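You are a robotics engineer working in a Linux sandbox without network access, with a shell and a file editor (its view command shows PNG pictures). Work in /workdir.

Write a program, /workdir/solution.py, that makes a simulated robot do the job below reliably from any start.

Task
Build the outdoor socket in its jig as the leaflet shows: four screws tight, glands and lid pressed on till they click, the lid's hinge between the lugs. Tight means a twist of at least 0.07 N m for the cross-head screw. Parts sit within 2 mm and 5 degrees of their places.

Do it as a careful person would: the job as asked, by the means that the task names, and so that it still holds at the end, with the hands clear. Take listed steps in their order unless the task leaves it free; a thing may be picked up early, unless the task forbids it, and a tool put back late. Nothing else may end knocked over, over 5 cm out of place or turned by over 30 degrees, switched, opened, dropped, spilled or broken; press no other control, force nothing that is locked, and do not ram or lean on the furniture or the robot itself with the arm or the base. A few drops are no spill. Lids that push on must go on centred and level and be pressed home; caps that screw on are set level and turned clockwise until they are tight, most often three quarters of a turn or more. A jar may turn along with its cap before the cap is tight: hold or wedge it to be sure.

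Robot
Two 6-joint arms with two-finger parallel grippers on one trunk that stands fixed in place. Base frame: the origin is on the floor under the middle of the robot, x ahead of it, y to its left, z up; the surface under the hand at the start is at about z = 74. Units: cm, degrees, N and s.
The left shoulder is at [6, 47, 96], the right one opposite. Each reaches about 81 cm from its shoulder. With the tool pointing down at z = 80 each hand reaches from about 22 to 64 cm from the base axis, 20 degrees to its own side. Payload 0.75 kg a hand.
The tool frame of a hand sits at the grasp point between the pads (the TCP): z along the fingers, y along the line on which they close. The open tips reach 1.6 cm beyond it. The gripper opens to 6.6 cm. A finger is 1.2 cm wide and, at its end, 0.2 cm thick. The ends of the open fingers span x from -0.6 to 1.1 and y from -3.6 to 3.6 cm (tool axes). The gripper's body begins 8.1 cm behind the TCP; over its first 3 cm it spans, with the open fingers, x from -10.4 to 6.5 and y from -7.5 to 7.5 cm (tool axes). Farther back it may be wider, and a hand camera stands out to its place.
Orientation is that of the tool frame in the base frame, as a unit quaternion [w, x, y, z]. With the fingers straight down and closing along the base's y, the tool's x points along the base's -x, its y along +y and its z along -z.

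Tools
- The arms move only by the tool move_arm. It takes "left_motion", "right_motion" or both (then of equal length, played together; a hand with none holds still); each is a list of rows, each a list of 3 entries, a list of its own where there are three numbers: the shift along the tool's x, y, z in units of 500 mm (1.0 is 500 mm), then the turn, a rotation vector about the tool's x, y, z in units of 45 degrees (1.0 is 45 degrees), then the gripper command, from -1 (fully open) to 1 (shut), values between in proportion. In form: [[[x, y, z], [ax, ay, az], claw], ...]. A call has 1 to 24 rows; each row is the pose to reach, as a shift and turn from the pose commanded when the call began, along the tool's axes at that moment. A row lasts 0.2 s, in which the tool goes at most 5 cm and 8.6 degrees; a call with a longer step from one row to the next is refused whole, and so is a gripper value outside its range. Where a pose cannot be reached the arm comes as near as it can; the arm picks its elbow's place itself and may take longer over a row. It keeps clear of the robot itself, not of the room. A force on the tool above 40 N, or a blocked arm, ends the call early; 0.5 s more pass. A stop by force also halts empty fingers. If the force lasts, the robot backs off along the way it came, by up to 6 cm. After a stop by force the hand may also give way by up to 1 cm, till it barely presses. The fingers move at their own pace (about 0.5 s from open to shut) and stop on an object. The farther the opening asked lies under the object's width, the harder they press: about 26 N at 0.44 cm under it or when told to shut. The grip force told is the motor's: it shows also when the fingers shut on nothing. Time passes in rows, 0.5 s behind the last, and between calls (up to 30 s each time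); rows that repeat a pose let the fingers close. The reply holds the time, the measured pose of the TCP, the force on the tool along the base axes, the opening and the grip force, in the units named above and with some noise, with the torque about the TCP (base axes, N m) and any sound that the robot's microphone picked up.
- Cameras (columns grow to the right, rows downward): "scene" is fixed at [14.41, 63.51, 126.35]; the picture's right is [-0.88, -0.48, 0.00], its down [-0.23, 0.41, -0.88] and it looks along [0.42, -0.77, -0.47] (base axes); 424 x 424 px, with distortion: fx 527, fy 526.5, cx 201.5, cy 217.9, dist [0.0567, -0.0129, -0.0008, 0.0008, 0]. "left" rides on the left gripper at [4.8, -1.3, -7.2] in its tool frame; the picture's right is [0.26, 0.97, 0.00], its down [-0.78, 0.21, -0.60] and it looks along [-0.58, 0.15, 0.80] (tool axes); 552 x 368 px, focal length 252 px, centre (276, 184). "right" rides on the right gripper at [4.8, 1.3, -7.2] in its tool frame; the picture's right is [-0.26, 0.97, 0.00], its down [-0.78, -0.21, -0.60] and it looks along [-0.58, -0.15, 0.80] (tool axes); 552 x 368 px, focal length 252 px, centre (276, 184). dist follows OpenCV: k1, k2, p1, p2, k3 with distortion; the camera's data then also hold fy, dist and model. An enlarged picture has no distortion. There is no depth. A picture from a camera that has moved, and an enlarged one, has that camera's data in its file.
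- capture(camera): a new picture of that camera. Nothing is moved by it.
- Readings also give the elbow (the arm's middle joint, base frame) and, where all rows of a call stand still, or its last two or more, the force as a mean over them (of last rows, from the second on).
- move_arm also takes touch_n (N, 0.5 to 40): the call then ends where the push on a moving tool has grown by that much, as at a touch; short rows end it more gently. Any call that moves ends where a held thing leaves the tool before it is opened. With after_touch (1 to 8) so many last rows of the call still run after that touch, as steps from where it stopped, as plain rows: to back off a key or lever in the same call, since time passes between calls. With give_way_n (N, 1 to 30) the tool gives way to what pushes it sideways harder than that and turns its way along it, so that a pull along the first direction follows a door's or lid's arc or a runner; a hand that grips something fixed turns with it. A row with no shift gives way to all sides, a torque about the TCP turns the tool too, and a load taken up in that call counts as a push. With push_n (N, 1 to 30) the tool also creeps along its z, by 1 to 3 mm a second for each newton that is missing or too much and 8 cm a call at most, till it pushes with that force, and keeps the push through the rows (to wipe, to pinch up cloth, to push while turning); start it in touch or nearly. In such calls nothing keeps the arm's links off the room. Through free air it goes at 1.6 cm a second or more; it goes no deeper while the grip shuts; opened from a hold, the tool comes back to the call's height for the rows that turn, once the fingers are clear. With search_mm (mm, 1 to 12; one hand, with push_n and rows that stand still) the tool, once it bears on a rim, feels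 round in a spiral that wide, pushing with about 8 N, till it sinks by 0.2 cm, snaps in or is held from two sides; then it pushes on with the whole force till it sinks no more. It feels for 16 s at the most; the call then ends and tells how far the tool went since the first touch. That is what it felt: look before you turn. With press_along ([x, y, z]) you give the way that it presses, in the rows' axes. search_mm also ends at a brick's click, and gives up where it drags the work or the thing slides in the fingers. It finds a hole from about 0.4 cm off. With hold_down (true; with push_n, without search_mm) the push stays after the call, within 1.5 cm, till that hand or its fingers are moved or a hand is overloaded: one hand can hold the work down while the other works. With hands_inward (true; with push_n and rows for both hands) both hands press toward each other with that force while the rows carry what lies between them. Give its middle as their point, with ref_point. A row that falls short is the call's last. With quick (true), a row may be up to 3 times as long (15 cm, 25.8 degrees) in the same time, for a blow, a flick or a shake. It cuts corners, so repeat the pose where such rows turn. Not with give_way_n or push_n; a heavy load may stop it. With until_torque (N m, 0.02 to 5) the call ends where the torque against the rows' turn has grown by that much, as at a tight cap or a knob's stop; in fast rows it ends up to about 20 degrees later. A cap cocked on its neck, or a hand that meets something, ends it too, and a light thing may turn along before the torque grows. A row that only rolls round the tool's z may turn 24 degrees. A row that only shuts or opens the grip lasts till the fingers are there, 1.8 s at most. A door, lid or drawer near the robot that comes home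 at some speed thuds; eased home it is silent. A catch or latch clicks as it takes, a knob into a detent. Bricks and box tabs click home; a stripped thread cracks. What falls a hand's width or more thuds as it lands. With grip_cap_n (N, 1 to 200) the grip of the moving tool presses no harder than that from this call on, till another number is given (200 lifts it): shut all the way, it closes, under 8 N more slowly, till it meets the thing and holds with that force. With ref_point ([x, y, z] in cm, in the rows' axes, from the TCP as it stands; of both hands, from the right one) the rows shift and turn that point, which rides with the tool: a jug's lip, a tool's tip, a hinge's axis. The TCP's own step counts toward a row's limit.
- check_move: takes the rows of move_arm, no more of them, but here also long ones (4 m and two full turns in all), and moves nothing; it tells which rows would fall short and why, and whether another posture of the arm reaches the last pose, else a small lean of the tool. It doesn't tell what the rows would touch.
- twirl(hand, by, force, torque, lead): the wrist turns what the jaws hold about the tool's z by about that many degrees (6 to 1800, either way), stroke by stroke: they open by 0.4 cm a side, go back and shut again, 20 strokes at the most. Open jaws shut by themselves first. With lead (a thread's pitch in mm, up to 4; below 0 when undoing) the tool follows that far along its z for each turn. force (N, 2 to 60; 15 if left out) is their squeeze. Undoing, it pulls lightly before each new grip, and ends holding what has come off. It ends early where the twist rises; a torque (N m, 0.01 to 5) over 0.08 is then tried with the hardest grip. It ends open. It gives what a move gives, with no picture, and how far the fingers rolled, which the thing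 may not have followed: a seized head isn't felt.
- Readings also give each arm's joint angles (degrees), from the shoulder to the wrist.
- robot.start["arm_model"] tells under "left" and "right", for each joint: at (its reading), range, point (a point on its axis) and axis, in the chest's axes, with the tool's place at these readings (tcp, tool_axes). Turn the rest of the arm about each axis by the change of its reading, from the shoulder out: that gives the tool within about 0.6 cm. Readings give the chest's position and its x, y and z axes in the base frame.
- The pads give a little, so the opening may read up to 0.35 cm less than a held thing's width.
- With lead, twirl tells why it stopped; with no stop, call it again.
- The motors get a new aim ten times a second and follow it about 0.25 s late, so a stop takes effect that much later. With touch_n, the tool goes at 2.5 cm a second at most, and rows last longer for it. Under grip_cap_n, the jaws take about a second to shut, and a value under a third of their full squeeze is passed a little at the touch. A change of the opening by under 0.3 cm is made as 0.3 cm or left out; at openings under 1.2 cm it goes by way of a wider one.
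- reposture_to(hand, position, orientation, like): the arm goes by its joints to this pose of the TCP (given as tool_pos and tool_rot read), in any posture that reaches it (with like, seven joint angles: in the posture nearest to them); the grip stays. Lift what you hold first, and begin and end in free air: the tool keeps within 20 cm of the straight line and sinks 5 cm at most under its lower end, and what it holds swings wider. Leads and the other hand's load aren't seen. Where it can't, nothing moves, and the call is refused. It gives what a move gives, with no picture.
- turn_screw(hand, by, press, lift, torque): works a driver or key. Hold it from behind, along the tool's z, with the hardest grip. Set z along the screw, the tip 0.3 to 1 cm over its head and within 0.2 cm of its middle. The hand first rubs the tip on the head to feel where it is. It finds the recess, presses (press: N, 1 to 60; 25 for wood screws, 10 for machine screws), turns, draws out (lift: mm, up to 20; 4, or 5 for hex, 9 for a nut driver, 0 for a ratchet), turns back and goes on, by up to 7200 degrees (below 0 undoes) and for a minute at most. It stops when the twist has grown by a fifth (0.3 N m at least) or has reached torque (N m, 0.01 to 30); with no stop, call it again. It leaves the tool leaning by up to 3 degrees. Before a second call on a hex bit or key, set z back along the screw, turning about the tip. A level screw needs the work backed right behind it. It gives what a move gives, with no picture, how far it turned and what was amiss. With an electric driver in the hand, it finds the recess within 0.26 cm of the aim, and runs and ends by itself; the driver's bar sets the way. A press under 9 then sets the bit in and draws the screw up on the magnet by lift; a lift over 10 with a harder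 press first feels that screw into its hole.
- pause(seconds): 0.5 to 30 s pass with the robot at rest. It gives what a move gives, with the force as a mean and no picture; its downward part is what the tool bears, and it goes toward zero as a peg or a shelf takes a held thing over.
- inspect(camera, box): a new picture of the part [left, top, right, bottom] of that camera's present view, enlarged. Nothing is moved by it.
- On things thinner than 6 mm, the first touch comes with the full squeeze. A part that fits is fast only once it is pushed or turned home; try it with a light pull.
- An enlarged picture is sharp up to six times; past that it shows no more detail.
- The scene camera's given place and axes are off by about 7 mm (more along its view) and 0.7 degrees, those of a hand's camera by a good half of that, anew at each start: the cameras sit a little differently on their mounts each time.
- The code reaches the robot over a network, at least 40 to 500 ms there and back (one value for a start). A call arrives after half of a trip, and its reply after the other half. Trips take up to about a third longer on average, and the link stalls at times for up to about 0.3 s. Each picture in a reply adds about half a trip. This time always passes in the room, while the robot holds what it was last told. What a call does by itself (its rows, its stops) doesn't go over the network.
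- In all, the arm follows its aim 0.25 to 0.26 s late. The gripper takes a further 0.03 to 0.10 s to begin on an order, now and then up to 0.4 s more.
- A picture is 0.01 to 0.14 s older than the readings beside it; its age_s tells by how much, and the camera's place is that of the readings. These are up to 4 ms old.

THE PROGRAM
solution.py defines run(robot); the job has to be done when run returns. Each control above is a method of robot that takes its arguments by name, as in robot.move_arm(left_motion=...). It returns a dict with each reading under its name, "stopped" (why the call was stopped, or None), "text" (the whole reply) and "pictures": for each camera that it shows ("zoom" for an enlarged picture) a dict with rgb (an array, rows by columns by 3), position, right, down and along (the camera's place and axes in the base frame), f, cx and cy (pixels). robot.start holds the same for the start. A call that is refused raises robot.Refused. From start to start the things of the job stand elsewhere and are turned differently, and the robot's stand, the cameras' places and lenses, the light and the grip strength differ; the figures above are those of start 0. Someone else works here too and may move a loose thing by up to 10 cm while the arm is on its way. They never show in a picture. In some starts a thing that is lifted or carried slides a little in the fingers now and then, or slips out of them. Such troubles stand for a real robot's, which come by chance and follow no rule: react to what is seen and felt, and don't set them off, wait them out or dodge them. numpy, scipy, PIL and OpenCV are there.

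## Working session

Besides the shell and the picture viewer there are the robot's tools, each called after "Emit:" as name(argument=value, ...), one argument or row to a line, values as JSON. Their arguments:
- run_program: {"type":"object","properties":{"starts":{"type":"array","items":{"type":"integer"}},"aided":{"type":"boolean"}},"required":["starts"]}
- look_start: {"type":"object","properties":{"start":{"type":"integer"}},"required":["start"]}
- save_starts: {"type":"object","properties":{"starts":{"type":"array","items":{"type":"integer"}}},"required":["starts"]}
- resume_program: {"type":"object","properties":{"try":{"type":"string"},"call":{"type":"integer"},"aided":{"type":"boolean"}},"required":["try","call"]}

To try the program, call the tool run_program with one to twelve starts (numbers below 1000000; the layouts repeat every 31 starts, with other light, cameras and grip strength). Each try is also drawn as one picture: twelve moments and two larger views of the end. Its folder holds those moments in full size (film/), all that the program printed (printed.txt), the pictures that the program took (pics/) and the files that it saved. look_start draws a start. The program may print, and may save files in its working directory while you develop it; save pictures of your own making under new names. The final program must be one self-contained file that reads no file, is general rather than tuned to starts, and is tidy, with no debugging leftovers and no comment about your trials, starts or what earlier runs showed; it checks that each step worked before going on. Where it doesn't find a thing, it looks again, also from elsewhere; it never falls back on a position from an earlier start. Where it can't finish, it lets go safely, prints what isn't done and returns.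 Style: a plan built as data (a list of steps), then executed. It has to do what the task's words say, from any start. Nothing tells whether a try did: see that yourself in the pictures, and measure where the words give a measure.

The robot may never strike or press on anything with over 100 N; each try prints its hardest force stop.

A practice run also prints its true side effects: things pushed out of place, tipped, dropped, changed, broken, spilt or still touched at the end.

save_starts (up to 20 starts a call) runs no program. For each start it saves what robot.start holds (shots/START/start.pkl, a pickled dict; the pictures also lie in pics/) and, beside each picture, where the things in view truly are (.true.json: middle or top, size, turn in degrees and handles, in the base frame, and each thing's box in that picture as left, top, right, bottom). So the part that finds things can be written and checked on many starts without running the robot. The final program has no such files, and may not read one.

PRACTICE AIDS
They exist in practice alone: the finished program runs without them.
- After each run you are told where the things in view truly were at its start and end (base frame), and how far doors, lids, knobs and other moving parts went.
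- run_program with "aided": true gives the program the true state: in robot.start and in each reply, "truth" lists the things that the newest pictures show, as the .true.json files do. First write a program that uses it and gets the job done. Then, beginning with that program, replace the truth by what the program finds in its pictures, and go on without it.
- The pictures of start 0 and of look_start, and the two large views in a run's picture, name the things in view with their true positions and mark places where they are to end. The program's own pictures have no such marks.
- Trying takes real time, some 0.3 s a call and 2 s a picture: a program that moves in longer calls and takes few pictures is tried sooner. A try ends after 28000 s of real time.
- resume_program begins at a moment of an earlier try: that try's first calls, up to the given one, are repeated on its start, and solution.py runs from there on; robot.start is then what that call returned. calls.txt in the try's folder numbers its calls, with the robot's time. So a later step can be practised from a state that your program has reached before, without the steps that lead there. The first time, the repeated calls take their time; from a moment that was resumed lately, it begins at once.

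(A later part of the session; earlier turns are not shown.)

Emit:
run_program(
  starts=[148,149,150,151,152,153,154,155,156,157],
  aided=true,
)

```text
start 148: the program ran to its end; ended at 969 s after 557 calls; force stops 0; side effects: os strip is still touched; os strip does not stay where it was left; picture: runs/064_start148/film.png
truly, at the start (base frame, cm): large socket box middle [46.6, 11.9, 76.5], turned -10.0 degrees; terminal strip middle [35.6, 23.0, 74.7], turned 101.0 degrees; large gasket middle [50.1, 31.1, 75.4], turned -114.0 degrees; large socket insert middle [39.1, 1.5, 76.2], turned -15.0 degrees; large cable gland middle [46.9, -26.5, 75.5], turned 66.0 degrees; large cable gland middle [44.0, -33.1, 75.5], turned 66.0 degrees; cross-head screw middle [40.9, -29.7, 75.2], turned 66.0 degrees; cross-head screw middle [39.4, -33.0, 75.2], turned 66.0 degrees; large socket lid middle [56.2, 14.8, 74.6], turned -116.0 degrees; electric cross screwdriver middle [58.3, -21.3, 89.9], turned -91.0 degrees; way bar (green end pushed in: it drives in; red: o middle [57.8, -21.3, 84.8], slid to 0.5 (shut -0.5, open 0.5); cross screwdriver middle [58.2, -29.7, 84.1], turned -91.0 degrees; screw stand middle [43.6, -29.0, 74.6], turned -114.0 degrees; electric cross screwdriver shaft middle [58.3, -21.3, 79.5], turned to -0.0 degrees (shut 0.0, open 360.0); gasket rest middle [50.1, 31.1, 74.6], turned -114.0 degrees; tool block middle [58.3, -25.6, 77.5], turned -91.0 degrees
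truly, at the end (base frame, cm): large socket box middle [50.3, -5.0, 77.9], turned -90.0 degrees; terminal strip middle [50.7, -4.9, 77.4], turned -180.0 degrees; large gasket middle [50.1, 31.1, 75.4], turned -114.0 degrees; large socket insert middle [39.1, 1.5, 76.2], turned -15.0 degrees; large cable gland middle [46.9, -26.5, 75.5], turned 66.0 degrees; large cable gland middle [44.0, -33.1, 75.5], turned 66.0 degrees; large socket lid middle [56.2, 14.8, 74.6], turned -116.0 degrees; electric cross screwdriver middle [58.3, -21.3, 89.9], turned -91.0 degrees; tool block middle [58.3, -25.6, 77.5], turned -91.0 degrees; outdoor socket leaflet middle [75.2, -4.3, 87.3], turned -94.0 degrees; screw stand middle [43.6, -29.0, 74.6], turned -114.0 degrees; spring clip middle [45.4, 43.4, 77.7], turned -90.0 degrees; gasket rest middle [50.1, 31.1, 74.6], turned -114.0 degrees; spring clip middle [45.4, 47.8, 77.7], turned -90.0 degrees; pillar thumb nut middle [45.4, 52.2, 76.7], turned 90.0 degrees; peg strip middle [45.4, 50.0, 75.1], turned -90.0 degrees
truly, parts that move: way bar (green end pushed in: it drives in; red: o slides from -5 (shut) to 5 (open) mm: 5 at the start, 5 to 5 on the way, 5 at the end; electric cross screwdriver shaft turns from 0 (shut) to 360 (open) degrees: -0 at the start, -0 to -0 on the way, -0 at the end
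TROUBLE: capped in 4

start 149: the program ran to its end; ended at 1797 s after 629 calls; force stops 0; side effects: none; picture: runs/064_start149/film.png
truly, at the start (base frame, cm): large socket box middle [51.8, 9.0, 76.5], turned -174.0 degrees; terminal strip middle [60.3, 31.5, 74.7], turned 93.0 degrees; large gasket middle [44.5, 21.1, 75.4], turned -106.0 degrees; large socket insert middle [41.5, -3.8, 76.2], turned -93.0 degrees; large cable gland middle [49.1, -19.0, 75.5], turned 74.0 degrees; large cable gland middle [47.0, -25.9, 75.5], turned 74.0 degrees; cross-head screw middle [45.5, -16.1, 75.2], turned 74.0 degrees; cross-head screw middle [44.5, -19.6, 75.2], turned 74.0 degrees; cross-head screw middle [43.5, -23.0, 75.2], turned 74.0 degrees; cross-head screw middle [42.5, -26.5, 75.2], turned 74.0 degrees; large socket lid middle [63.4, 8.3, 74.6], turned 158.0 degrees; screw stand middle [46.1, -22.0, 74.6], turned -106.0 degrees; electric cross screwdriver middle [62.5, -26.0, 89.9], turned -91.0 degrees; gasket rest middle [44.5, 21.1, 74.6], turned -106.0 degrees; way bar (green end pushed in: it drives in; red: o middle [62.0, -25.9, 84.8], slid to 0.5 (shut -0.5, open 0.5); cross screwdriver middle [62.5, -34.3, 84.1], turned -91.0 degrees
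truly, at the end (base frame, cm): large socket box middle [55.5, -4.9, 77.9], turned -90.0 degrees; terminal strip middle [55.5, -4.9, 76.4], turned -180.0 degrees; large gasket middle [44.5, 21.1, 75.4], turned -106.0 degrees; large socket insert middle [41.5, -3.8, 76.2], turned -93.0 degrees; large cable gland middle [48.9, -19.0, 75.5], turned 73.0 degrees; large cable gland middle [36.1, -20.7, 75.2], turned -76.0 degrees; cross-head screw middle [45.5, -16.1, 75.2], turned 73.0 degrees; cross-head screw middle [44.4, -19.5, 75.2], turned 73.0 degrees; cross-head screw middle [43.3, -23.0, 75.2], turned 73.0 degrees; large socket lid middle [63.4, 8.3, 74.6], turned 158.0 degrees; screw stand middle [45.9, -22.0, 74.6], turned -107.0 degrees; electric cross screwdriver shaft middle [62.8, -25.9, 79.5], turned to 0.1 degrees (shut 0.0, open 360.0); way bar (green end pushed in: it drives in; red: o middle [62.3, -25.9, 84.8], slid to 0.5 (shut -0.5, open 0.5); tool block middle [62.7, -30.2, 77.5], turned -91.0 degrees; electric cross screwdriver middle [62.8, -25.8, 89.9], turned -90.0 degrees; cross screwdriver middle [62.5, -34.3, 84.1], turned -91.0 degrees
truly, parts that move: way bar (green end pushed in: it drives in; red: o slides from -5 (shut) to 5 (open) mm: 5 at the start, 5 to 5 on the way, 5 at the end; electric cross screwdriver shaft turns from 0 (shut) to 360 (open) degrees: -0 at the start, -0.6 to 1.3 on the way, 0.1 at the end
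TROUBLE in 4 lay the terminal strip into its pocket : the terminal strip slipped out of the fingers
TROUBLE in 5 press in the right gland : could not get hold of the right gland
TROUBLE in 5 press in the right gland : could not get hold of the right gland
TROUBLE in 5 press in the right gland : could not get hold of the right gland
TROUBLE: slow in 5

start 150: the program ran to its end; ended at 583 s after 349 calls; force stops 0; side effects: none; picture: runs/064_start150/film.png
truly, at the start (base frame, cm): large socket box middle [38.6, 6.7, 76.5], turned -140.0 degrees; terminal strip middle [49.4, 5.5, 74.7], turned 113.0 degrees; large gasket middle [37.8, 28.8, 75.4], turned -76.0 degrees; large socket insert middle [41.8, -9.6, 76.2], turned 94.0 degrees; large cable gland middle [40.0, -22.8, 75.5], turned 121.0 degrees; large cable gland middle [43.8, -28.9, 75.5], turned 121.0 degrees; cross-head screw middle [35.5, -23.4, 75.2], turned 121.0 degrees; cross-head screw middle [37.4, -26.5, 75.2], turned 121.0 degrees; cross-head screw middle [39.2, -29.6, 75.2], turned 121.0 degrees; cross-head screw middle [41.1, -32.7, 75.2], turned 121.0 degrees; large socket lid middle [54.7, 20.7, 74.6], turned -95.0 degrees; screw stand middle [40.2, -27.0, 74.6], turned -59.0 degrees; electric cross screwdriver middle [59.9, -24.1, 89.9], turned -84.0 degrees; way bar (green end pushed in: it drives in; red: o middle [59.4, -24.1, 84.8], slid to 0.5 (shut -0.5, open 0.5); cross screwdriver middle [60.9, -32.4, 84.1], turned -84.0 degrees; electric cross screwdriver shaft middle [60.0, -24.1, 79.5], turned to -0.0 degrees (shut 0.0, open 360.0)
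truly, at the end (base frame, cm): large socket box middle [50.4, -5.0, 77.9], turned -90.0 degrees; terminal strip middle [50.4, -5.0, 76.4], turned 0.0 degrees; large gasket middle [37.8, 28.8, 75.4], turned -76.0 degrees; large socket insert middle [41.8, -9.6, 76.2], turned 94.0 degrees; large cable gland middle [50.5, -1.8, 77.3], turned 0.0 degrees; cross-head screw middle [35.2, -23.5, 75.2], turned 122.0 degrees; cross-head screw middle [37.1, -26.6, 75.2], turned 122.0 degrees; cross-head screw middle [39.0, -29.6, 75.2], turned 122.0 degrees; large socket lid middle [54.7, 20.7, 74.6], turned -95.0 degrees; outdoor socket leaflet middle [74.9, 14.6, 87.3], turned -84.0 degrees; way bar (green end pushed in: it drives in; red: o middle [59.4, -24.1, 84.8], slid to 0.5 (shut -0.5, open 0.5); gasket rest middle [37.8, 28.8, 74.6], turned -76.0 degrees; electric cross screwdriver middle [59.9, -24.1, 89.9], turned -84.0 degrees; screw stand middle [40.0, -27.0, 74.6], turned -58.0 degrees; tool block middle [60.5, -28.3, 77.5], turned -84.0 degrees; cross screwdriver middle [60.9, -32.4, 84.1], turned -84.0 degrees
truly, parts that move: way bar (green end pushed in: it drives in; red: o slides from -5 (shut) to 5 (open) mm: 5 at the start, 5 to 5 on the way, 5 at the end; electric cross screwdriver shaft turns from 0 (shut) to 360 (open) degrees: -0 at the start, -0 to -0 on the way, -0 at the end
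ALL DONE; drops 2

start 151: the program ran to its end; ended at 759 s after 487 calls; force stops 0; side effects: none; picture: runs/064_start151/film.png
truly, at the start (base frame, cm): large socket box middle [33.8, 13.9, 76.5], turned 65.0 degrees; terminal strip middle [62.8, -10.8, 74.7], turned 36.0 degrees; large gasket middle [59.6, 31.1, 75.4], turned -99.0 degrees; large socket insert middle [39.4, -3.4, 76.2], turned -38.0 degrees; large cable gland middle [44.3, -20.1, 75.5], turned 86.0 degrees; large cable gland middle [43.8, -27.3, 75.5], turned 86.0 degrees; cross-head screw middle [40.3, -18.0, 75.2], turned 86.0 degrees; cross-head screw middle [40.0, -21.6, 75.2], turned 86.0 degrees; cross-head screw middle [39.7, -25.2, 75.2], turned 86.0 degrees; cross-head screw middle [39.5, -28.7, 75.2], turned 86.0 degrees; large socket lid middle [46.9, 17.9, 74.6], turned 146.0 degrees; screw stand middle [42.1, -23.6, 74.6], turned -94.0 degrees; electric cross screwdriver middle [58.8, -20.9, 89.9], turned -74.0 degrees; way bar (green end pushed in: it drives in; red: o middle [58.4, -21.0, 84.8], slid to 0.5 (shut -0.5, open 0.5); electric cross screwdriver shaft middle [58.9, -20.8, 79.5], turned to -0.0 degrees (shut 0.0, open 360.0); cross screwdriver middle [61.3, -28.9, 84.1], turned -74.0 degrees
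truly, at the end (base frame, cm): large socket box middle [50.5, -4.9, 77.9], turned 90.0 degrees; terminal strip middle [58.4, -5.8, 74.7], turned 75.0 degrees; large gasket middle [59.6, 31.1, 75.4], turned -99.0 degrees; large socket insert middle [39.4, -3.4, 76.2], turned -38.0 degrees; large cable gland middle [44.3, -20.1, 75.5], turned 86.0 degrees; large cable gland middle [43.8, -27.3, 75.5], turned 86.0 degrees; cross-head screw middle [40.3, -18.0, 75.2], turned 86.0 degrees; cross-head screw middle [40.0, -21.6, 75.2], turned 86.0 degrees; cross-head screw middle [39.7, -25.2, 75.2], turned 86.0 degrees; cross-head screw middle [39.5, -28.7, 75.2], turned 86.0 degrees; large socket lid middle [46.9, 17.9, 74.6], turned 146.0 degrees; screw stand middle [42.1, -23.6, 74.6], turned -94.0 degrees; spring clip middle [45.4, 43.4, 77.7], turned -90.0 degrees; electric cross screwdriver middle [59.1, -20.7, 89.9], turned -71.0 degrees; spring clip middle [45.4, 47.8, 77.7], turned -90.0 degrees; way bar (green end pushed in: it drives in; red: o middle [58.5, -20.9, 84.9], slid to 0.5 (shut -0.5, open 0.5)
truly, parts that move: way bar (green end pushed in: it drives in; red: o slides from -5 (shut) to 5 (open) mm: 5 at the start, 5 to 5 on the way, 5 at the end; electric cross screwdriver shaft turns from 0 (shut) to 360 (open) degrees: -0 at the start, -72.8 to 2 on the way, -72.8 at the end
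TROUBLE in 4 lay the terminal strip into its pocket : the terminal strip does not show
TROUBLE in 4 lay the terminal strip into its pocket : there is no room to move the terminal strip to
TROUBLE in 4 lay the terminal strip into its pocket : there is no room to move the terminal strip to
TROUBLE in 4 lay the terminal strip into its pocket : there is no room to move the terminal strip to
TROUBLE in 4 lay the terminal strip into its pocket : there is no room to move the terminal strip to
TROUBLE in 4 lay the terminal strip into its pocket : there is no room to move the terminal strip to
TROUBLE in 4 lay the terminal strip into its pocket : the driver is not where it was
TROUBLE: gave up; drops 0

start 152: the program ran to its end; ended at 952 s after 489 calls; force stops 0; side effects: none; picture: runs/064_start152/film.png
truly, at the start (base frame, cm): large socket box middle [37.1, 14.7, 76.5], turned 170.0 degrees; terminal strip middle [49.7, 19.9, 74.7], turned -126.0 degrees; large gasket middle [51.6, 31.0, 75.4], turned -114.0 degrees; large socket insert middle [62.2, 7.6, 76.2], turned 164.0 degrees; large cable gland middle [54.9, -20.3, 75.5], turned 93.0 degrees; large cable gland middle [55.3, -27.5, 75.5], turned 93.0 degrees; cross-head screw middle [50.6, -18.8, 75.2], turned 93.0 degrees; cross-head screw middle [51.2, -29.6, 75.2], turned 93.0 degrees; large socket lid middle [66.5, 21.0, 74.6], turned -119.0 degrees; gasket rest middle [51.6, 31.0, 74.6], turned -114.0 degrees; screw stand middle [53.1, -24.2, 74.6], turned -87.0 degrees; electric cross screwdriver middle [65.9, -22.8, 89.9], turned -93.0 degrees; spring clip middle [50.4, 43.4, 77.7], turned -90.0 degrees; way bar (green end pushed in: it drives in; red: o middle [65.5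, -22.8, 84.8], slid to 0.5 (shut -0.5, open 0.5); spring clip middle [50.4, 47.8, 77.7], turned -90.0 degrees; cross screwdriver middle [65.6, -31.2, 84.1], turned -93.0 degrees
truly, at the end (base frame, cm): large socket box middle [55.4, -5.0, 77.9], turned 90.0 degrees; terminal strip middle [55.5, -5.0, 76.4], turned 179.0 degrees; large gasket middle [51.6, 31.0, 75.4], turned -114.0 degrees; large socket insert middle [62.2, 7.6, 76.2], turned 164.0 degrees; large cable gland middle [55.4, -1.7, 77.3], turned 0.0 degrees; large cable gland middle [55.4, -8.3, 77.3], turned 180.0 degrees; large socket lid middle [66.5, 21.0, 74.6], turned -119.0 degrees; screw stand middle [53.1, -24.4, 74.6], turned -88.0 degrees; electric cross screwdriver shaft middle [66.1, -22.8, 79.5], turned to -1.2 degrees (shut 0.0, open 360.0); way bar (green end pushed in: it drives in; red: o middle [65.7, -22.7, 84.9], slid to 0.5 (shut -0.5, open 0.5); outdoor socket leaflet middle [83.8, 8.0, 87.3], turned -85.0 degrees; gasket rest middle [51.6, 31.0, 74.6], turned -114.0 degrees; electric cross screwdriver middle [66.3, -22.6, 89.9], turned -91.0 degrees; tool block middle [65.8, -27.0, 77.5], turned -93.0 degrees; cross screwdriver middle [65.6, -31.2, 84.1], turned -93.0 degrees; terminal cover middle [60.9, 39.5, 75.0], turned -90.0 degrees
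truly, parts that move: way bar (green end pushed in: it drives in; red: o slides from -5 (shut) to 5 (open) mm: 5 at the start, 5 to 5 on the way, 5 at the end; electric cross screwdriver shaft turns from 0 (shut) to 360 (open) degrees: -0 at the start, -1.2 to 0.6 on the way, -1.2 at the end
ALL DONE; drops 2

start 153: the program ran to its end; ended at 885 s after 537 calls; force stops 0; side effects: none; picture: runs/064_start153/film.png
truly, at the start (base frame, cm): large socket box middle [42.3, 18.9, 76.5], turned 1.0 degrees; terminal strip middle [60.9, -3.9, 74.7], turned -3.0 degrees; large gasket middle [54.2, 32.1, 75.4], turned -59.0 degrees; large socket insert middle [35.6, 4.5, 76.2], turned -38.0 degrees; large cable gland middle [41.2, -20.1, 75.5], turned 115.0 degrees; large cable gland middle [44.2, -26.6, 75.5], turned 115.0 degrees; cross-head screw middle [36.6, -20.2, 75.2], turned 115.0 degrees; cross-head screw middle [38.2, -23.5, 75.2], turned 115.0 degrees; cross-head screw middle [39.7, -26.8, 75.2], turned 115.0 degrees; cross-head screw middle [41.2, -30.0, 75.2], turned 115.0 degrees; large socket lid middle [62.0, 17.1, 74.6], turned -56.0 degrees; screw stand middle [40.9, -24.3, 74.6], turned -65.0 degrees; electric cross screwdriver middle [59.7, -25.7, 89.9], turned -70.0 degrees; way bar (green end pushed in: it drives in; red: o middle [59.2, -25.9, 84.8], slid to 0.5 (shut -0.5, open 0.5); electric cross screwdriver shaft middle [59.8, -25.7, 79.5], turned to -0.0 degrees (shut 0.0, open 360.0); cross screwdriver middle [62.7, -33.5, 84.1], turned -70.0 degrees
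truly, at the end (base frame, cm): large socket box middle [50.4, -5.0, 77.9], turned -91.0 degrees; terminal strip middle [50.4, -5.0, 76.4], turned 179.0 degrees; large gasket middle [54.2, 32.1, 75.4], turned -59.0 degrees; large socket insert middle [35.6, 4.5, 76.2], turned -38.0 degrees; large cable gland middle [50.4, -1.7, 77.3], turned 179.0 degrees; large cable gland middle [50.4, -8.3, 77.3], turned -1.0 degrees; cross-head screw middle [36.5, -20.2, 75.2], turned 114.0 degrees; cross-head screw middle [38.0, -23.5, 75.2], turned 114.0 degrees; cross-head screw middle [39.4, -26.7, 75.2], turned 114.0 degrees; cross-head screw middle [40.9, -30.0, 75.2], turned 114.0 degrees; large socket lid middle [62.0, 17.1, 74.6], turned -56.0 degrees; outdoor socket leaflet middle [78.0, 6.8, 87.3], turned -92.0 degrees; screw stand middle [40.7, -24.3, 74.6], turned -66.0 degrees; gasket rest middle [54.2, 32.1, 74.6], turned -59.0 degrees; way bar (green end pushed in: it drives in; red: o middle [59.2, -25.6, 84.8], slid to 0.5 (shut -0.5, open 0.5); electric cross screwdriver middle [59.7, -25.5, 89.9], turned -87.0 degrees
truly, parts that move: way bar (green end pushed in: it drives in; red: o slides from -5 (shut) to 5 (open) mm: 5 at the start, 5 to 5 on the way, 5 at the end; electric cross screwdriver shaft turns from 0 (shut) to 360 (open) degrees: -0 at the start, -38.9 to -0 on the way, -38 at the end
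TROUBLE in 6 press in the left gland : the left gland did not click
ALL DONE; drops 2

start 154: the program ran to its end; ended at 933 s after 517 calls; force stops 0; side effects: none; picture: runs/064_start154/film.png
truly, at the start (base frame, cm): large socket box middle [30.3, -2.8, 76.5], turned -103.0 degrees; terminal strip middle [61.5, 0.8, 74.7], turned 167.0 degrees; large gasket middle [41.3, 5.2, 75.4], turned -93.0 degrees; large socket insert middle [36.4, -12.7, 76.2], turned -8.0 degrees; large cable gland middle [42.4, -28.9, 75.5], turned 58.0 degrees; large cable gland middle [38.5, -35.0, 75.5], turned 58.0 degrees; large socket lid middle [54.4, 10.0, 74.6], turned -97.0 degrees; electric cross screwdriver middle [60.6, -30.7, 89.9], turned -88.0 degrees; cross screwdriver middle [61.0, -39.1, 84.1], turned -88.0 degrees; way bar (green end pushed in: it drives in; red: o middle [60.1, -30.7, 84.8], slid to 0.5 (shut -0.5, open 0.5); gasket rest middle [41.3, 5.2, 74.6], turned -93.0 degrees; electric cross screwdriver shaft middle [60.6, -30.7, 79.5], turned to -0.0 degrees (shut 0.0, open 360.0); screw stand middle [38.7, -31.0, 74.6], turned -122.0 degrees; tool block middle [60.8, -34.9, 77.5], turned -88.0 degrees; spring clip middle [45.4, 33.4, 77.7], turned -90.0 degrees; terminal cover middle [55.9, 29.5, 75.0], turned -90.0 degrees
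truly, at the end (base frame, cm): large socket box middle [50.5, -15.1, 77.9], turned -90.0 degrees; terminal strip middle [50.5, -15.0, 76.4], turned -180.0 degrees; large gasket middle [41.3, 5.2, 75.4], turned -93.0 degrees; large socket insert middle [36.4, -12.7, 76.2], turned -8.0 degrees; large cable gland middle [50.5, -11.8, 77.3], turned 180.0 degrees; large cable gland middle [50.5, -18.3, 77.3], turned 0.0 degrees; cross-head screw middle [37.8, -28.1, 75.2], turned 57.0 degrees; cross-head screw middle [35.9, -31.1, 75.2], turned 57.0 degrees; cross-head screw middle [33.9, -34.1, 75.2], turned 57.0 degrees; large socket lid middle [54.4, 10.0, 74.6], turned -97.0 degrees; gasket rest middle [41.3, 5.2, 74.6], turned -93.0 degrees; way bar (green end pushed in: it drives in; red: o middle [60.2, -30.7, 84.9], slid to 0.5 (shut -0.5, open 0.5); screw stand middle [38.6, -30.9, 74.6], turned -123.0 degrees; outdoor socket leaflet middle [77.7, -3.2, 87.3], turned -92.0 degrees; electric cross screwdriver middle [60.7, -30.7, 89.9], turned -86.0 degrees; tool block middle [60.8, -34.9, 77.5], turned -87.0 degrees
truly, parts that move: way bar (green end pushed in: it drives in; red: o slides from -5 (shut) to 5 (open) mm: 5 at the start, 5 to 5 on the way, 5 at the end; electric cross screwdriver shaft turns from 0 (shut) to 360 (open) degrees: -0 at the start, -111.1 to 0.8 on the way, -111.1 at the end
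ALL DONE; drops 2

start 155: the program ran to its end; ended at 1889 s after 934 calls; force stops 0; side effects: none; picture: runs/064_start155/film.png
truly, at the start (base frame, cm): large socket box middle [32.4, -10.4, 76.5], turned 174.0 degrees; terminal strip middle [47.1, 7.4, 74.7], turned 89.0 degrees; large gasket middle [38.7, 15.2, 75.4], turned -66.0 degrees; large socket insert middle [61.3, -7.2, 76.2], turned -1.0 degrees; large cable gland middle [45.4, -25.1, 75.5], turned 66.0 degrees; large cable gland middle [42.5, -31.7, 75.5], turned 66.0 degrees; cross-head screw middle [42.2, -21.8, 75.2], turned 66.0 degrees; cross-head screw middle [40.8, -25.1, 75.2], turned 66.0 degrees; cross-head screw middle [39.4, -28.4, 75.2], turned 66.0 degrees; cross-head screw middle [37.9, -31.7, 75.2], turned 66.0 degrees; large socket lid middle [54.3, 13.6, 74.6], turned -57.0 degrees; gasket rest middle [38.7, 15.2, 74.6], turned -66.0 degrees; cross screwdriver middle [59.6, -28.3, 84.1], turned -97.0 degrees; electric cross screwdriver middle [60.5, -20.0, 89.9], turned -97.0 degrees; screw stand middle [42.1, -27.7, 74.6], turned -114.0 degrees; electric cross screwdriver shaft middle [60.6, -20.0, 79.5], turned to -0.0 degrees (shut 0.0, open 360.0)
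truly, at the end (base frame, cm): large socket box middle [50.4, -5.0, 77.9], turned -90.0 degrees; terminal strip middle [50.4, -5.0, 76.4], turned 179.0 degrees; large gasket middle [38.7, 15.2, 75.4], turned -66.0 degrees; large socket insert middle [61.3, -7.2, 76.2], turned -1.0 degrees; large cable gland middle [45.2, -25.2, 75.5], turned 66.0 degrees; large cable gland middle [37.0, -45.9, 75.2], turned 14.0 degrees; large socket lid middle [54.3, 13.6, 74.6], turned -57.0 degrees; electric cross screwdriver middle [60.7, -19.9, 89.9], turned -96.0 degrees; way bar (green end pushed in: it drives in; red: o middle [60.2, -19.9, 84.9], slid to 0.5 (shut -0.5, open 0.5); electric cross screwdriver shaft middle [60.6, -20.0, 79.5], turned to 0.2 degrees (shut 0.0, open 360.0); tool block middle [60.1, -24.2, 77.5], turned -97.0 degrees; outdoor socket leaflet middle [79.2, -4.0, 87.3], turned -84.0 degrees; screw stand middle [41.9, -27.7, 74.6], turned -114.0 degrees; gasket rest middle [38.7, 15.2, 74.6], turned -66.0 degrees; spring clip middle [45.4, 43.4, 77.7], turned -90.0 degrees; spring clip middle [45.4, 47.8, 77.7], turned -90.0 degrees
truly, parts that move: electric cross screwdriver shaft turns from 0 (shut) to 360 (open) degrees: -0 at the start, -0 to 0.6 on the way, 0.2 at the end; way bar (green end pushed in: it drives in; red: o slides from -5 (shut) to 5 (open) mm: 5 at the start, 5 to 5 on the way, 5 at the end
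TROUBLE in 5 press in the right gland : could not find the right gland
TROUBLE in 5 press in the right gland : could not find the right gland
TROUBLE in 5 press in the right gland : could not find the right gland
TROUBLE in 5 press in the right gland : there is no room to move the right gland to
TROUBLE: capped in 5

start 156: the program ran to its end; ended at 993 s after 561 calls; force stops 0; side effects: none; picture: runs/064_start156/film.png
truly, at the start (base frame, cm): large socket box middle [36.7, 33.6, 76.5], turned 61.0 degrees; terminal strip middle [36.1, 18.6, 74.7], turned -125.0 degrees; large gasket middle [44.0, 22.9, 75.4], turned -123.0 degrees; large socket insert middle [40.9, 9.6, 76.2], turned 102.0 degrees; large cable gland middle [43.3, -19.3, 75.5], turned 63.0 degrees; large cable gland middle [40.0, -25.7, 75.5], turned 63.0 degrees; cross-head screw middle [40.4, -15.8, 75.2], turned 63.0 degrees; cross-head screw middle [38.7, -19.0, 75.2], turned 63.0 degrees; cross-head screw middle [37.1, -22.2, 75.2], turned 63.0 degrees; cross-head screw middle [35.4, -25.4, 75.2], turned 63.0 degrees; large socket lid middle [57.5, 22.8, 74.6], turned 52.0 degrees; screw stand middle [39.8, -21.7, 74.6], turned -117.0 degrees; electric cross screwdriver middle [60.3, -21.0, 89.9], turned -93.0 degrees; way bar (green end pushed in: it drives in; red: o middle [59.9, -20.9, 84.8], slid to 0.5 (shut -0.5, open 0.5); cross screwdriver middle [60.0, -29.3, 84.1], turned -93.0 degrees; electric cross screwdriver shaft middle [60.4, -20.9, 79.5], turned to -0.0 degrees (shut 0.0, open 360.0)
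truly, at the end (base frame, cm): large socket box middle [50.4, -5.0, 77.9], turned -90.0 degrees; terminal strip middle [50.4, -5.0, 76.4], turned 180.0 degrees; large gasket middle [44.0, 22.9, 75.4], turned -123.0 degrees; large socket insert middle [40.9, 9.6, 76.2], turned 102.0 degrees; large cable gland middle [50.5, -1.8, 77.3], turned 180.0 degrees; large cable gland middle [50.4, -8.3, 77.3], turned 0.0 degrees; cross-head screw middle [40.3, -15.7, 75.2], turned 62.0 degrees; cross-head screw middle [38.6, -18.9, 75.2], turned 62.0 degrees; cross-head screw middle [36.9, -22.1, 75.2], turned 62.0 degrees; cross-head screw middle [35.2, -25.2, 75.2], turned 62.0 degrees; large socket lid middle [57.5, 22.8, 74.6], turned 52.0 degrees; gasket rest middle [44.0, 22.9, 74.6], turned -123.0 degrees; electric cross screwdriver shaft middle [60.3, -20.9, 79.5], turned to 0.4 degrees (shut 0.0, open 360.0); way bar (green end pushed in: it drives in; red: o middle [59.9, -20.9, 84.9], slid to 0.5 (shut -0.5, open 0.5); screw stand middle [39.7, -21.6, 74.6], turned -118.0 degrees; electric cross screwdriver middle [60.4, -20.9, 89.9], turned -94.0 degrees
truly, parts that move: way bar (green end pushed in: it drives in; red: o slides from -5 (shut) to 5 (open) mm: 5 at the start, 5 to 5 on the way, 5 at the end; electric cross screwdriver shaft turns from 0 (shut) to 360 (open) degrees: -0 at the start, -0.9 to 1 on the way, 0.4 at the end
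ALL DONE; drops 2

start 157: the program ran to its end; ended at 1173 s after 614 calls; force stops 0; side effects: none; picture: runs/064_start157/film.png
truly, at the start (base frame, cm): large socket box middle [43.6, 9.9, 76.5], turned -98.0 degrees; terminal strip middle [39.0, -14.9, 74.7], turned -84.0 degrees; large gasket middle [42.9, 24.9, 75.4], turned -68.0 degrees; large socket insert middle [62.4, 6.9, 76.2], turned -36.0 degrees; large cable gland middle [47.9, -25.3, 75.5], turned 94.0 degrees; large cable gland middle [48.4, -32.5, 75.5], turned 94.0 degrees; large socket lid middle [61.5, 18.2, 74.6], turned -36.0 degrees; gasket rest middle [42.9, 24.9, 74.6], turned -68.0 degrees; electric cross screwdriver middle [61.3, -18.0, 89.9], turned -104.0 degrees; cross screwdriver middle [59.5, -26.2, 84.1], turned -104.0 degrees; way bar (green end pushed in: it drives in; red: o middle [60.9, -17.9, 84.8], slid to 0.5 (shut -0.5, open 0.5); screw stand middle [46.2, -29.2, 74.6], turned -86.0 degrees; spring clip middle [45.4, 43.4, 77.7], turned -90.0 degrees; electric cross screwdriver shaft middle [61.4, -18.0, 79.5], turned to -0.0 degrees (shut 0.0, open 360.0); tool block middle [60.4, -22.2, 77.5], turned -104.0 degrees
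truly, at the end (base frame, cm): large socket box middle [22.0, -2.2, 76.5], turned -175.0 degrees; terminal strip middle [22.0, -2.2, 75.0], turned -86.0 degrees; large gasket middle [42.9, 24.9, 75.4], turned -68.0 degrees; large socket insert middle [62.4, 6.9, 76.2], turned -36.0 degrees; large cable gland middle [47.9, -25.3, 75.5], turned 94.0 degrees; large cable gland middle [32.2, -11.6, 75.2], turned 4.0 degrees; cross-head screw middle [43.8, -27.4, 75.2], turned 94.0 degrees; large socket lid middle [61.5, 18.2, 74.6], turned -36.0 degrees; screw stand middle [46.1, -29.1, 74.6], turned -86.0 degrees; way bar (green end pushed in: it drives in; red: o middle [61.1, -17.9, 84.9], slid to 0.5 (shut -0.5, open 0.5); electric cross screwdriver shaft middle [61.5, -18.0, 79.5], turned to -0.6 degrees (shut 0.0, open 360.0); tool block middle [60.4, -22.2, 77.5], turned -104.0 degrees; gasket rest middle [42.9, 24.9, 74.6], turned -68.0 degrees; electric cross screwdriver middle [61.7, -17.9, 89.9], turned -94.0 degrees; spring clip middle [45.4, 43.4, 77.7], turned -90.0 degrees; cross screwdriver middle [59.5, -26.2, 84.1], turned -104.0 degrees
truly, parts that move: way bar (green end pushed in: it drives in; red: o slides from -5 (shut) to 5 (open) mm: 5 at the start, 5 to 5 on the way, 5 at the end; electric cross screwdriver shaft turns from 0 (shut) to 360 (open) degrees: -0 at the start, -0.6 to -0 on the way, -0.6 at the end
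TROUBLE in 3 set the box into the jig : the box slipped out of the fingers
TROUBLE in 5 press in the right gland : the right arm fell short of a pose
TROUBLE in 5 press in the right gland : could not find the right gland
TROUBLE in 5 press in the right gland : the right gland slipped out of the fingers
TROUBLE in 5 press in the right gland : the right gland did not click
TROUBLE in 5 press in the right gland : the right gland slipped out of the fingers
TROUBLE: capped in 5
```

```bash
cd /workdir; grep -v "chi \|feel\|settle\|jaws\|line up\|electric\|tool block" runs/064_start151/dev.txt | sed -n '/STEP 4/,$p' | cut -c1-150 | head -60
```

```text
STEP 4 lay the terminal strip into its pocket
[95] plan None
[95] plan None
[95] plan None
[95] plan None
[110] clearing (array([ 63.14, -10.36,  73.98]), array([58.74,  6.06, 74.68]))
  [114 p37] r sees terminal strip 0.98 n348 reach 1.5 d [-0.42  0.36  0.1 ] [-0.3  0.3  0.1]
  [120 p38] r sees terminal strip 0.99 n253 reach 2.5 d [-0.85 -0.08 -0.05] [ 0.7 -0.1 -0.6]
  [124 p40] r sees terminal strip 1.00 n365 reach 1.5 d [-0.03 -0.05  0.02] [-0.3  0.3  0.1]
  [130 p41] r sees terminal strip 1.00 n248 reach 2.5 d [-0.71 -1.17 -0.01] [-0.4 -0.7 -3.3]
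  [137 p43] r sees terminal strip 1.00 n123 reach 1.5 d [ 0.03 -0.21  0.01] [-0.9 -0.4 -0.4]
  [143 p44] r sees terminal strip 0.99 n198 reach 2.5 d [-1.3  -1.07  0.03] [0.9 0.7 3.6]
  [147 p46] r sees terminal strip 1.00 n17 reach 1.5 d [-0.05 -0.04 -0.01] [ 0.1 -0.   0.1]
TROUBLE in 4 lay the terminal strip into its pocket : the terminal strip does not show
  [152 p47] l sees jig 0.72 n1328 reach 0.7 d [ 0.06  0.19 -0.02] [0.4 0.1 0.2]
  [154 p49] l sees terminal strip 0.99 n327 reach 1.6 d [-0.07  0.31 -0.01] [-0.   0.3  3.5]
  [154 p49] l sees terminal strip 0.75 n234 reach 1.6 d [ 0.09  0.29 -0.25] [-1.6 -3.6  3.2]
  [154 p49] l sees terminal strip 0.70 n115 reach 1.6 d [-0.45 -0.27 -0.05] [-7.3 -3.6 -3.1]
  [154 p49] l sees terminal strip 0.98 n171 reach 1.6 d [-0.06  0.3  -0.04] [0.3 0.4 3.5]
[191] plan None
[191] plan None
[191] plan None
[191] plan None
TROUBLE in 4 lay the terminal strip into its pocket : there is no room to move the terminal strip to
  [211 p59] l sees jig 0.74 n1438 reach 0.2 d [0.01 0.01 0.01] [0.  0.  0.1]
  [213 p61] l sees terminal strip 0.98 n323 reach 1.6 d [-0.07 -0.17 -0.03] [0.  0.4 3.5]
  [213 p61] l sees terminal strip 0.75 n231 reach 1.6 d [ 0.1  -0.19 -0.26] [-1.2 -4.2  3.3]
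  [213 p61] l sees terminal strip 0.49 n132 reach 1.6 d [-0.71 -0.37  0.53] [-0.4  1.9 -2.8]
  [213 p61] l sees terminal strip 0.98 n169 reach 1.6 d [-0.05 -0.18 -0.07] [0.3 0.5 3.5]
[248] plan None
[248] plan None
[248] plan None
[248] plan None
TROUBLE in 4 lay the terminal strip into its pocket : there is no room to move the terminal strip to
  [267 p71] l sees jig 0.67 n1414 reach 0.2 d [0.   0.01 0.  ] [ 0.  0. -0.]
  [269 p73] l sees terminal strip 0.98 n328 reach 1.6 d [-0.06  0.31 -0.  ] [-0.   0.3  3.4]
  [269 p73] l sees terminal strip 0.75 n235 reach 1.6 d [ 0.1   0.29 -0.25] [-1.2 -3.2  3.3]
  [269 p73] l sees terminal strip 0.71 n116 reach 1.6 d [-0.46 -0.12  0.14] [-7.9 -3.7 -3.3]
  [269 p73] l sees terminal strip 0.98 n172 reach 1.6 d [-0.04  0.29 -0.05] [0.5 0.6 3.5]
[302] plan None
[302] plan None
[302] plan None
[302] plan None
TROUBLE in 4 lay the terminal strip into its pocket : there is no room to move the terminal strip to
  [320 p83] l sees jig 0.71 n1443 reach 0.2 d [-0.01  0.02 -0.  ] [0.1 0.  0. ]
  [322 p85] l sees terminal strip 0.98 n326 reach 1.6 d [-0.06  0.31 -0.01] [0.  0.3 3.5]
  [322 p85] l sees terminal strip 0.75 n234 reach 1.6 d [ 0.1   0.3  -0.24] [-1.5 -3.2  3.3]
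  [322 p85] l sees terminal strip 0.69 n115 reach 1.6 d [-0.44 -0.15  0.02] [-7.4 -3.7 -3.2]
  [322 p85] l sees terminal strip 0.96 n170 reach 1.6 d [-0.04  0.3  -0.06] [0.5 0.5 3.5]
   wriggle [0. 0. 0.] [0. 0. 0.] [ 0.16 -0.04  0.17] [ 1.3 -0.1 -1.8]
[359] plan None
[359] plan None
[359] plan None
[359] plan None
TROUBLE in 4 lay the terminal strip into its pocket : there is no room to move the terminal strip to
  [377 p95] l sees jig 0.72 n1443 reach 0.2 d [-0.02  0.    0.01] [-0.  -0.  -0.1]
  [379 p97] l sees terminal strip 0.98 n325 reach 1.6 d [-0.05  0.3   0.01] [-0.1  0.3  3.5]
  [379 p97] l sees terminal strip 0.76 n233 reach 1.6 d [ 0.1   0.3  -0.16] [-2.  -3.3  3.3]
  [379 p97] l sees terminal strip 0.79 n111 reach 1.6 d [-0.3  -0.31 -0.07] [-7.1 -8.1 -2.7]
  [379 p97] l sees terminal strip 0.96 n170 reach 1.6 d [-0.03  0.3  -0.03] [0.2 0.5 3.5]
```

```bash
cd /workdir; grep -v "chi \|feel\|settle\|jaws\|electric\|tool block\|reach 1.5 \|doubt" runs/064_start157/dev.txt | sed -n '/STEP 5/,$p' | cut -c1-150 | head -90
```

```text
STEP 5 press in the right gland
  line up [-0.05 -0.09  1.26] [0.1 0.8 0.2]
  line up [-0.01 -0.01 -0.02] [-0.1 -0.  -0.1]
[223] plan ('right gland', (False, ()), 'right', 37, array([0.02, 0.13, 0.84]), 'F', array([50.87, -8.09]), -142, array([ 0.3 ,  0.8 , -0.52]), True)
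  [229 p61] r sees stand 0.80 n383 reach 1.4 d [-0.25  0.1  -0.17] [-0.7 -0.2 -0. ]
  [230 p62] r sees right gland 0.95 n314 reach 0.8 d [-0.   -0.02 -0.01] [-1.3  0.4 -0.1]
  [232 p63] r sees right gland 0.94 n383 reach 0.4 d [ 0.01 -0.01 -0.02] [-0.4  0.1 -0. ]
  [234 p64] r sees right gland 0.93 n392 reach 0.4 d [ 0.01 -0.   -0.02] [-0.4  0.2 -0. ]
  [245 p65] r sees right gland 0.82 n338 reach 0.3 d [-0.02 -0.    0.05] [0.7 1.  0.2]
[245] pick (True, 2.15, array([-0.01,  0.05, -0.03,  0.71,  1.25, -0.14]))
DROP right gland [ 54.9  -39.79  90.82]
  [249] SHORT ["right hand out of reach, approached as far as the arm can: row 2 (row 2: the arm can't take that pose from this posture; short by 2.4 
  [249]  heard: thud
TROUBLE in 5 press in the right gland : the right arm fell short of a pose
[250] plan ('right gland', (False, ()), 'right', 37, array([0.02, 0.13, 0.84]), 'F', array([50.87, -8.09]), -142, array([ 0.3 ,  0.8 , -0.52]), True)
  [255 p66] r sees right gland 0.15 n208 reach 1.4 d [ 0.82 -0.89 -0.27] [-0.  -0.  -0.5]
[255] pick (False, 2.83, None)
  [260 p68] r sees right gland 0.51 n228 reach 1.0 d [-0.11 -0.08 -0.3 ] [-1.9  3.7  1.7]
  [265 p70] r sees right gland 0.42 n280 reach 1.0 d [-0.04  0.08  0.22] [-0.8 -2.1 -1.5]
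  [269 p71] r sees jig 0.71 n1130 reach 0.6 d [ 0.05  0.08 -0.03] [ 0.2 -0.   0.1]
  [271 p73] r sees right gland 0.36 n147 reach 1.0 d [-0.81  1.5   2.09] [-0.3 -1.2  0.7]
  [274 p74] r sees jig 0.68 n1073 reach 0.6 d [-0.15 -0.06 -0.12] [-0.   0.4 -0.3]
  [276 p76] r sees right gland 0.36 n177 reach 1.0 d [-0.77  0.89  2.39] [ 0.2 -0.7 -1. ]
  [283 p79] l sees right gland 0.17 n128 reach 1.0 d [ 2.9   1.33 -4.55] [-0.2 -0.4 -3.9]
  [286 p80] r sees jig 0.77 n1492 reach 0.5 d [0.02 0.04 0.03] [0.3 0.1 0. ]
  [292 p82] l sees jig 0.74 n1741 reach 0.6 d [-0.05  0.15 -0.04] [ 0.4 -0.1  0. ]
  [294 p84] l sees right gland 0.16 n177 reach 1.0 d [ 0.64  0.99 -1.24] [0.  0.2 3.6]
  [297 p85] r sees jig 0.68 n1291 reach 0.6 d [ 0.01  0.17 -0.04] [0.3 0.  0.1]
  [306 p88] l sees jig 0.75 n1391 reach 0.6 d [0.01 0.06 0.02] [0.1 0.  0.1]
  [312 p90] r sees jig 0.79 n1209 reach 0.5 d [0.02 0.01 0.04] [ 0.2 -0.  -0.2]
  [316 p92] r sees jig 0.62 n1504 reach 0.6 d [-0.    0.04 -0.08] [ 0.  0. -0.]
  [318 p94] r sees right gland 0.34 n140 reach 1.0 d [-0.33  0.26  0.8 ] [-0.3  0.4  0.5]
TROUBLE in 5 press in the right gland : could not find the right gland
  [326 p97] r sees right gland 0.46 n249 reach 1.4 d [ 0.04 -0.25 -0.07] [-4.7  1.6 -1.6]
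  [326 p97] r sees right gland 0.75 n232 reach 1.4 d [-0.18 -0.3  -0.2 ] [ 2.6 -0.5 -5.7]
  [326 p97] r sees right gland 0.67 n231 reach 1.4 d [-0.17 -0.31 -0.1 ] [  3.  -13.3   1.9]
  [326 p97] r sees right gland 0.51 n285 reach 1.4 d [-0.16 -0.28 -0.19] [-0.7 -1.4 -1.2]
  [326 p97] r sees right gland 0.37 n342 reach 1.4 d [ 0.05 -0.34 -0.12] [-4.6  5.3 -5.7]
  [326 p97] r sees right gland 0.47 n260 reach 1.4 d [-0.03 -0.55  0.14] [-3.2  0.7 -1.2]
  [327 p98] r sees right gland 0.12 n140 reach 1.4 d [0.24 0.04 0.07] [-0.6 -0.1  1.9]
  [327 p98] r sees right gland 0.15 n99 reach 1.4 d [ 0.34  0.05 -0.55] [ 0.3 -1.2  5. ]
  [327 p98] r sees right gland 0.24 n112 reach 1.4 d [ 0.21 -1.08 -0.85] [-0.3  2.7 -5. ]
  [327 p98] r sees right gland 0.14 n181 reach 1.4 d [ 0.36 -0.2   0.04] [ 0.3  0.1 -1.2]
  [327 p98] r sees right gland 0.21 n131 reach 1.4 d [0.2  0.17 0.26] [-0.3 -0.4  5.6]
  [327 p98] r sees right gland 0.14 n158 reach 1.4 d [0.18 0.11 0.26] [0.3 0.6 0.6]
  [327 p98] r sees right gland 0.15 n205 reach 1.4 d [ 0.24 -1.81  0.73] [ 5.2 -0.2 -6. ]
  [327 p98] r sees right gland 0.20 n147 reach 1.4 d [ 0.2  -0.72 -0.89] [-3.2 -6.8 -0.1]
  [327 p98] r sees right gland 0.18 n160 reach 1.4 d [ 0.2  -0.59 -1.07] [2.6 3.5 0.2]
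  [327 p98] r sees right gland 0.12 n204 reach 1.4 d [ 0.17 -1.6   0.26] [-7.1 -2.6  5.7]
  [327 p98] r sees right gland 0.10 n230 reach 1.4 d [ 0.17 -2.15  0.19] [-6.4 -4.7 -1.8]
  [327 p98] r sees right gland 0.15 n204 reach 1.4 d [ 0.25 -2.02  1.87] [ 5.5 -0.9 -7.5]
  [328 p99] r sees right gland 0.22 n210 reach 1.4 d [0.68 0.21 0.14] [0.  0.6 0.9]
  [328 p99] r sees right gland 0.22 n158 reach 1.4 d [ 0.91 -0.58 -0.54] [ 0.4 -0.4  3.2]
  [328 p99] r sees right gland 0.28 n160 reach 1.4 d [ 0.72 -0.78 -0.47] [-0.2  0.4  5. ]
  [328 p99] r sees right gland 0.20 n157 reach 1.4 d [ 0.57 -0.52 -0.54] [-0.   0.1 -4.6]
  [328 p99] r sees right gland 0.17 n244 reach 1.4 d [ 0.62 -0.34 -0.35] [-0.3  0.6  5.2]
  [328 p99] r sees right gland 0.21 n164 reach 1.4 d [0.67 0.58 0.69] [-0.3  1.  -5.3]
  [328 p99] r sees right gland 0.22 n242 reach 1.4 d [ 0.69 -1.13  0.33] [-1.3 -3.2 -5.5]
  [328 p99] r sees right gland 0.20 n108 reach 1.4 d [ 0.58  0.4  -1.67] [-5.2 -8.  -2.1]
  [328 p99] r sees right gland 0.30 n160 reach 1.4 d [ 0.74 -1.2   0.07] [1.6 3.1 0.2]
  [328 p99] r sees right gland 0.31 n184 reach 1.4 d [ 0.84 -3.54  3.  ] [ 3.2  5.5 -1.8]
  [328 p99] r sees right gland 0.29 n186 reach 1.4 d [ 0.8  -3.81  3.48] [-17.3   2.8   5.5]
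  [328 p99] r sees right gland 0.21 n204 reach 1.4 d [0.61 0.65 0.72] [-7.5 -1.6 -5.7]
  [329 p100] r sees right gland 0.15 n167 reach 1.4 d [ 0.63 -0.24 -0.3 ] [-0.1  0.5  0.7]
  [329 p100] r sees right gland 0.10 n237 reach 1.4 d [ 0.65  0.01 -0.15] [ 0.4  0.2 -1.1]
  [329 p100] r sees right gland 0.28 n115 reach 1.4 d [ 0.63 -1.49 -0.87] [0.  1.4 6. ]
  [329 p100] r sees right gland 0.12 n140 reach 1.4 d [ 0.63 -1.25 -0.78] [-0.1 -0.1 -0.2]
  [329 p100] r sees right gland 0.10 n249 reach 1.4 d [0.67 0.38 0.8 ] [-0.1  0.5  3.5]
  [329 p100] r sees right gland 0.11 n180 reach 1.4 d [0.57 0.27 0.17] [-0.   1.4 -1.1]
  [329 p100] r sees right gland 0.15 n183 reach 1.4 d [ 0.54  0.1  -0.69] [ 2.6 -1.3 -6.9]
  [329 p100] r sees right gland 0.13 n166 reach 1.4 d [ 0.58 -0.67  0.11] [-3.2 -8.6 -4.8]
  [329 p100] r sees right gland 0.19 n156 reach 1.4 d [ 0.66 -1.69  0.53] [-6.3  6.2  1.4]
  [329 p100] r sees right gland 0.12 n241 reach 1.4 d [ 0.61 -1.94  0.2 ] [-0.8 -1.  -3.9]
  [329 p100] r sees right gland 0.12 n176 reach 1.4 d [ 0.64 -1.24  1.16] [ 2.6 -5.  -0.6]
  [329 p100] r sees right gland 0.15 n181 reach 1.4 d [ 0.54 -0.06  0.22] [ 0.4  0.9 -5.9]
  [330 p101] r sees right gland 0.26 n145 reach 1.4 d [0.35 0.98 0.96] [ 2.9  0.5 -0.6]
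  [330 p101] r sees right gland 0.59 n110 reach 1.4 d [0.1  0.99 0.97] [-1.5 -0.6 -0.1]
  [330 p101] r sees right gland 0.43 n196 reach 1.4 d [0.32 0.23 1.25] [ 1.4  0.7 -3.1]
  [330 p101] r sees right gland 0.55 n117 reach 1.4 d [0.33 0.89 0.96] [-3.3  0.6 -3.8]
  [330 p101] r sees right gland 0.18 n199 reach 1.4 d [0.77 0.62 0.97] [-1.5 -0.6 -5.1]
  [330 p101] r sees right gland 0.21 n142 reach 1.4 d [0.47 1.24 1.17] [1.3 0.5 0.3]
  [330 p101] r sees right gland 0.33 n114 reach 1.4 d [0.2  0.87 1.19] [-10.   -3.2 -14.9]
  [330 p101] r sees right gland 0.48 n129 reach 1.4 d [0.05 0.52 1.37] [ 4.7 -1.   4.5]
  [330 p101] r sees right gland 0.37 n165 reach 1.4 d [0.37 0.9  1.1 ] [ 2.4 -4.  -7.4]
  [330 p101] r sees right gland 0.29 n132 reach 1.4 d [-1.72 -0.59  2.95] [ 9.5 -2.7  4.6]
  [330 p101] r sees right gland 0.46 n116 reach 1.4 d [-0.1   0.73  1.41] [-39.1 -11.6  -6.8]
  [330 p101] r sees right gland 0.17 n141 reach 1.4 d [1.03 1.76 0.62] [11.  -1.5  4.7]
[330] plan ('right gland', (False, ()), 'right', 37, array([ 0.06, -0.11,  0.84]), 'F', array([50.87, -8.09]), 0, array([ 0.3 ,  0.8 , -0.52]), True)
  [336 p102] r sees right gland 0.65 n254 reach 1.3 d [-0.21  0.11 -0.  ] [5.7 4.1 2.6]
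  [338 p103] r sees right gland 0.57 n383 reach 0.4 d [ 0.01  0.02 -0.01] [ 1.6 -0.3  0.4]
```

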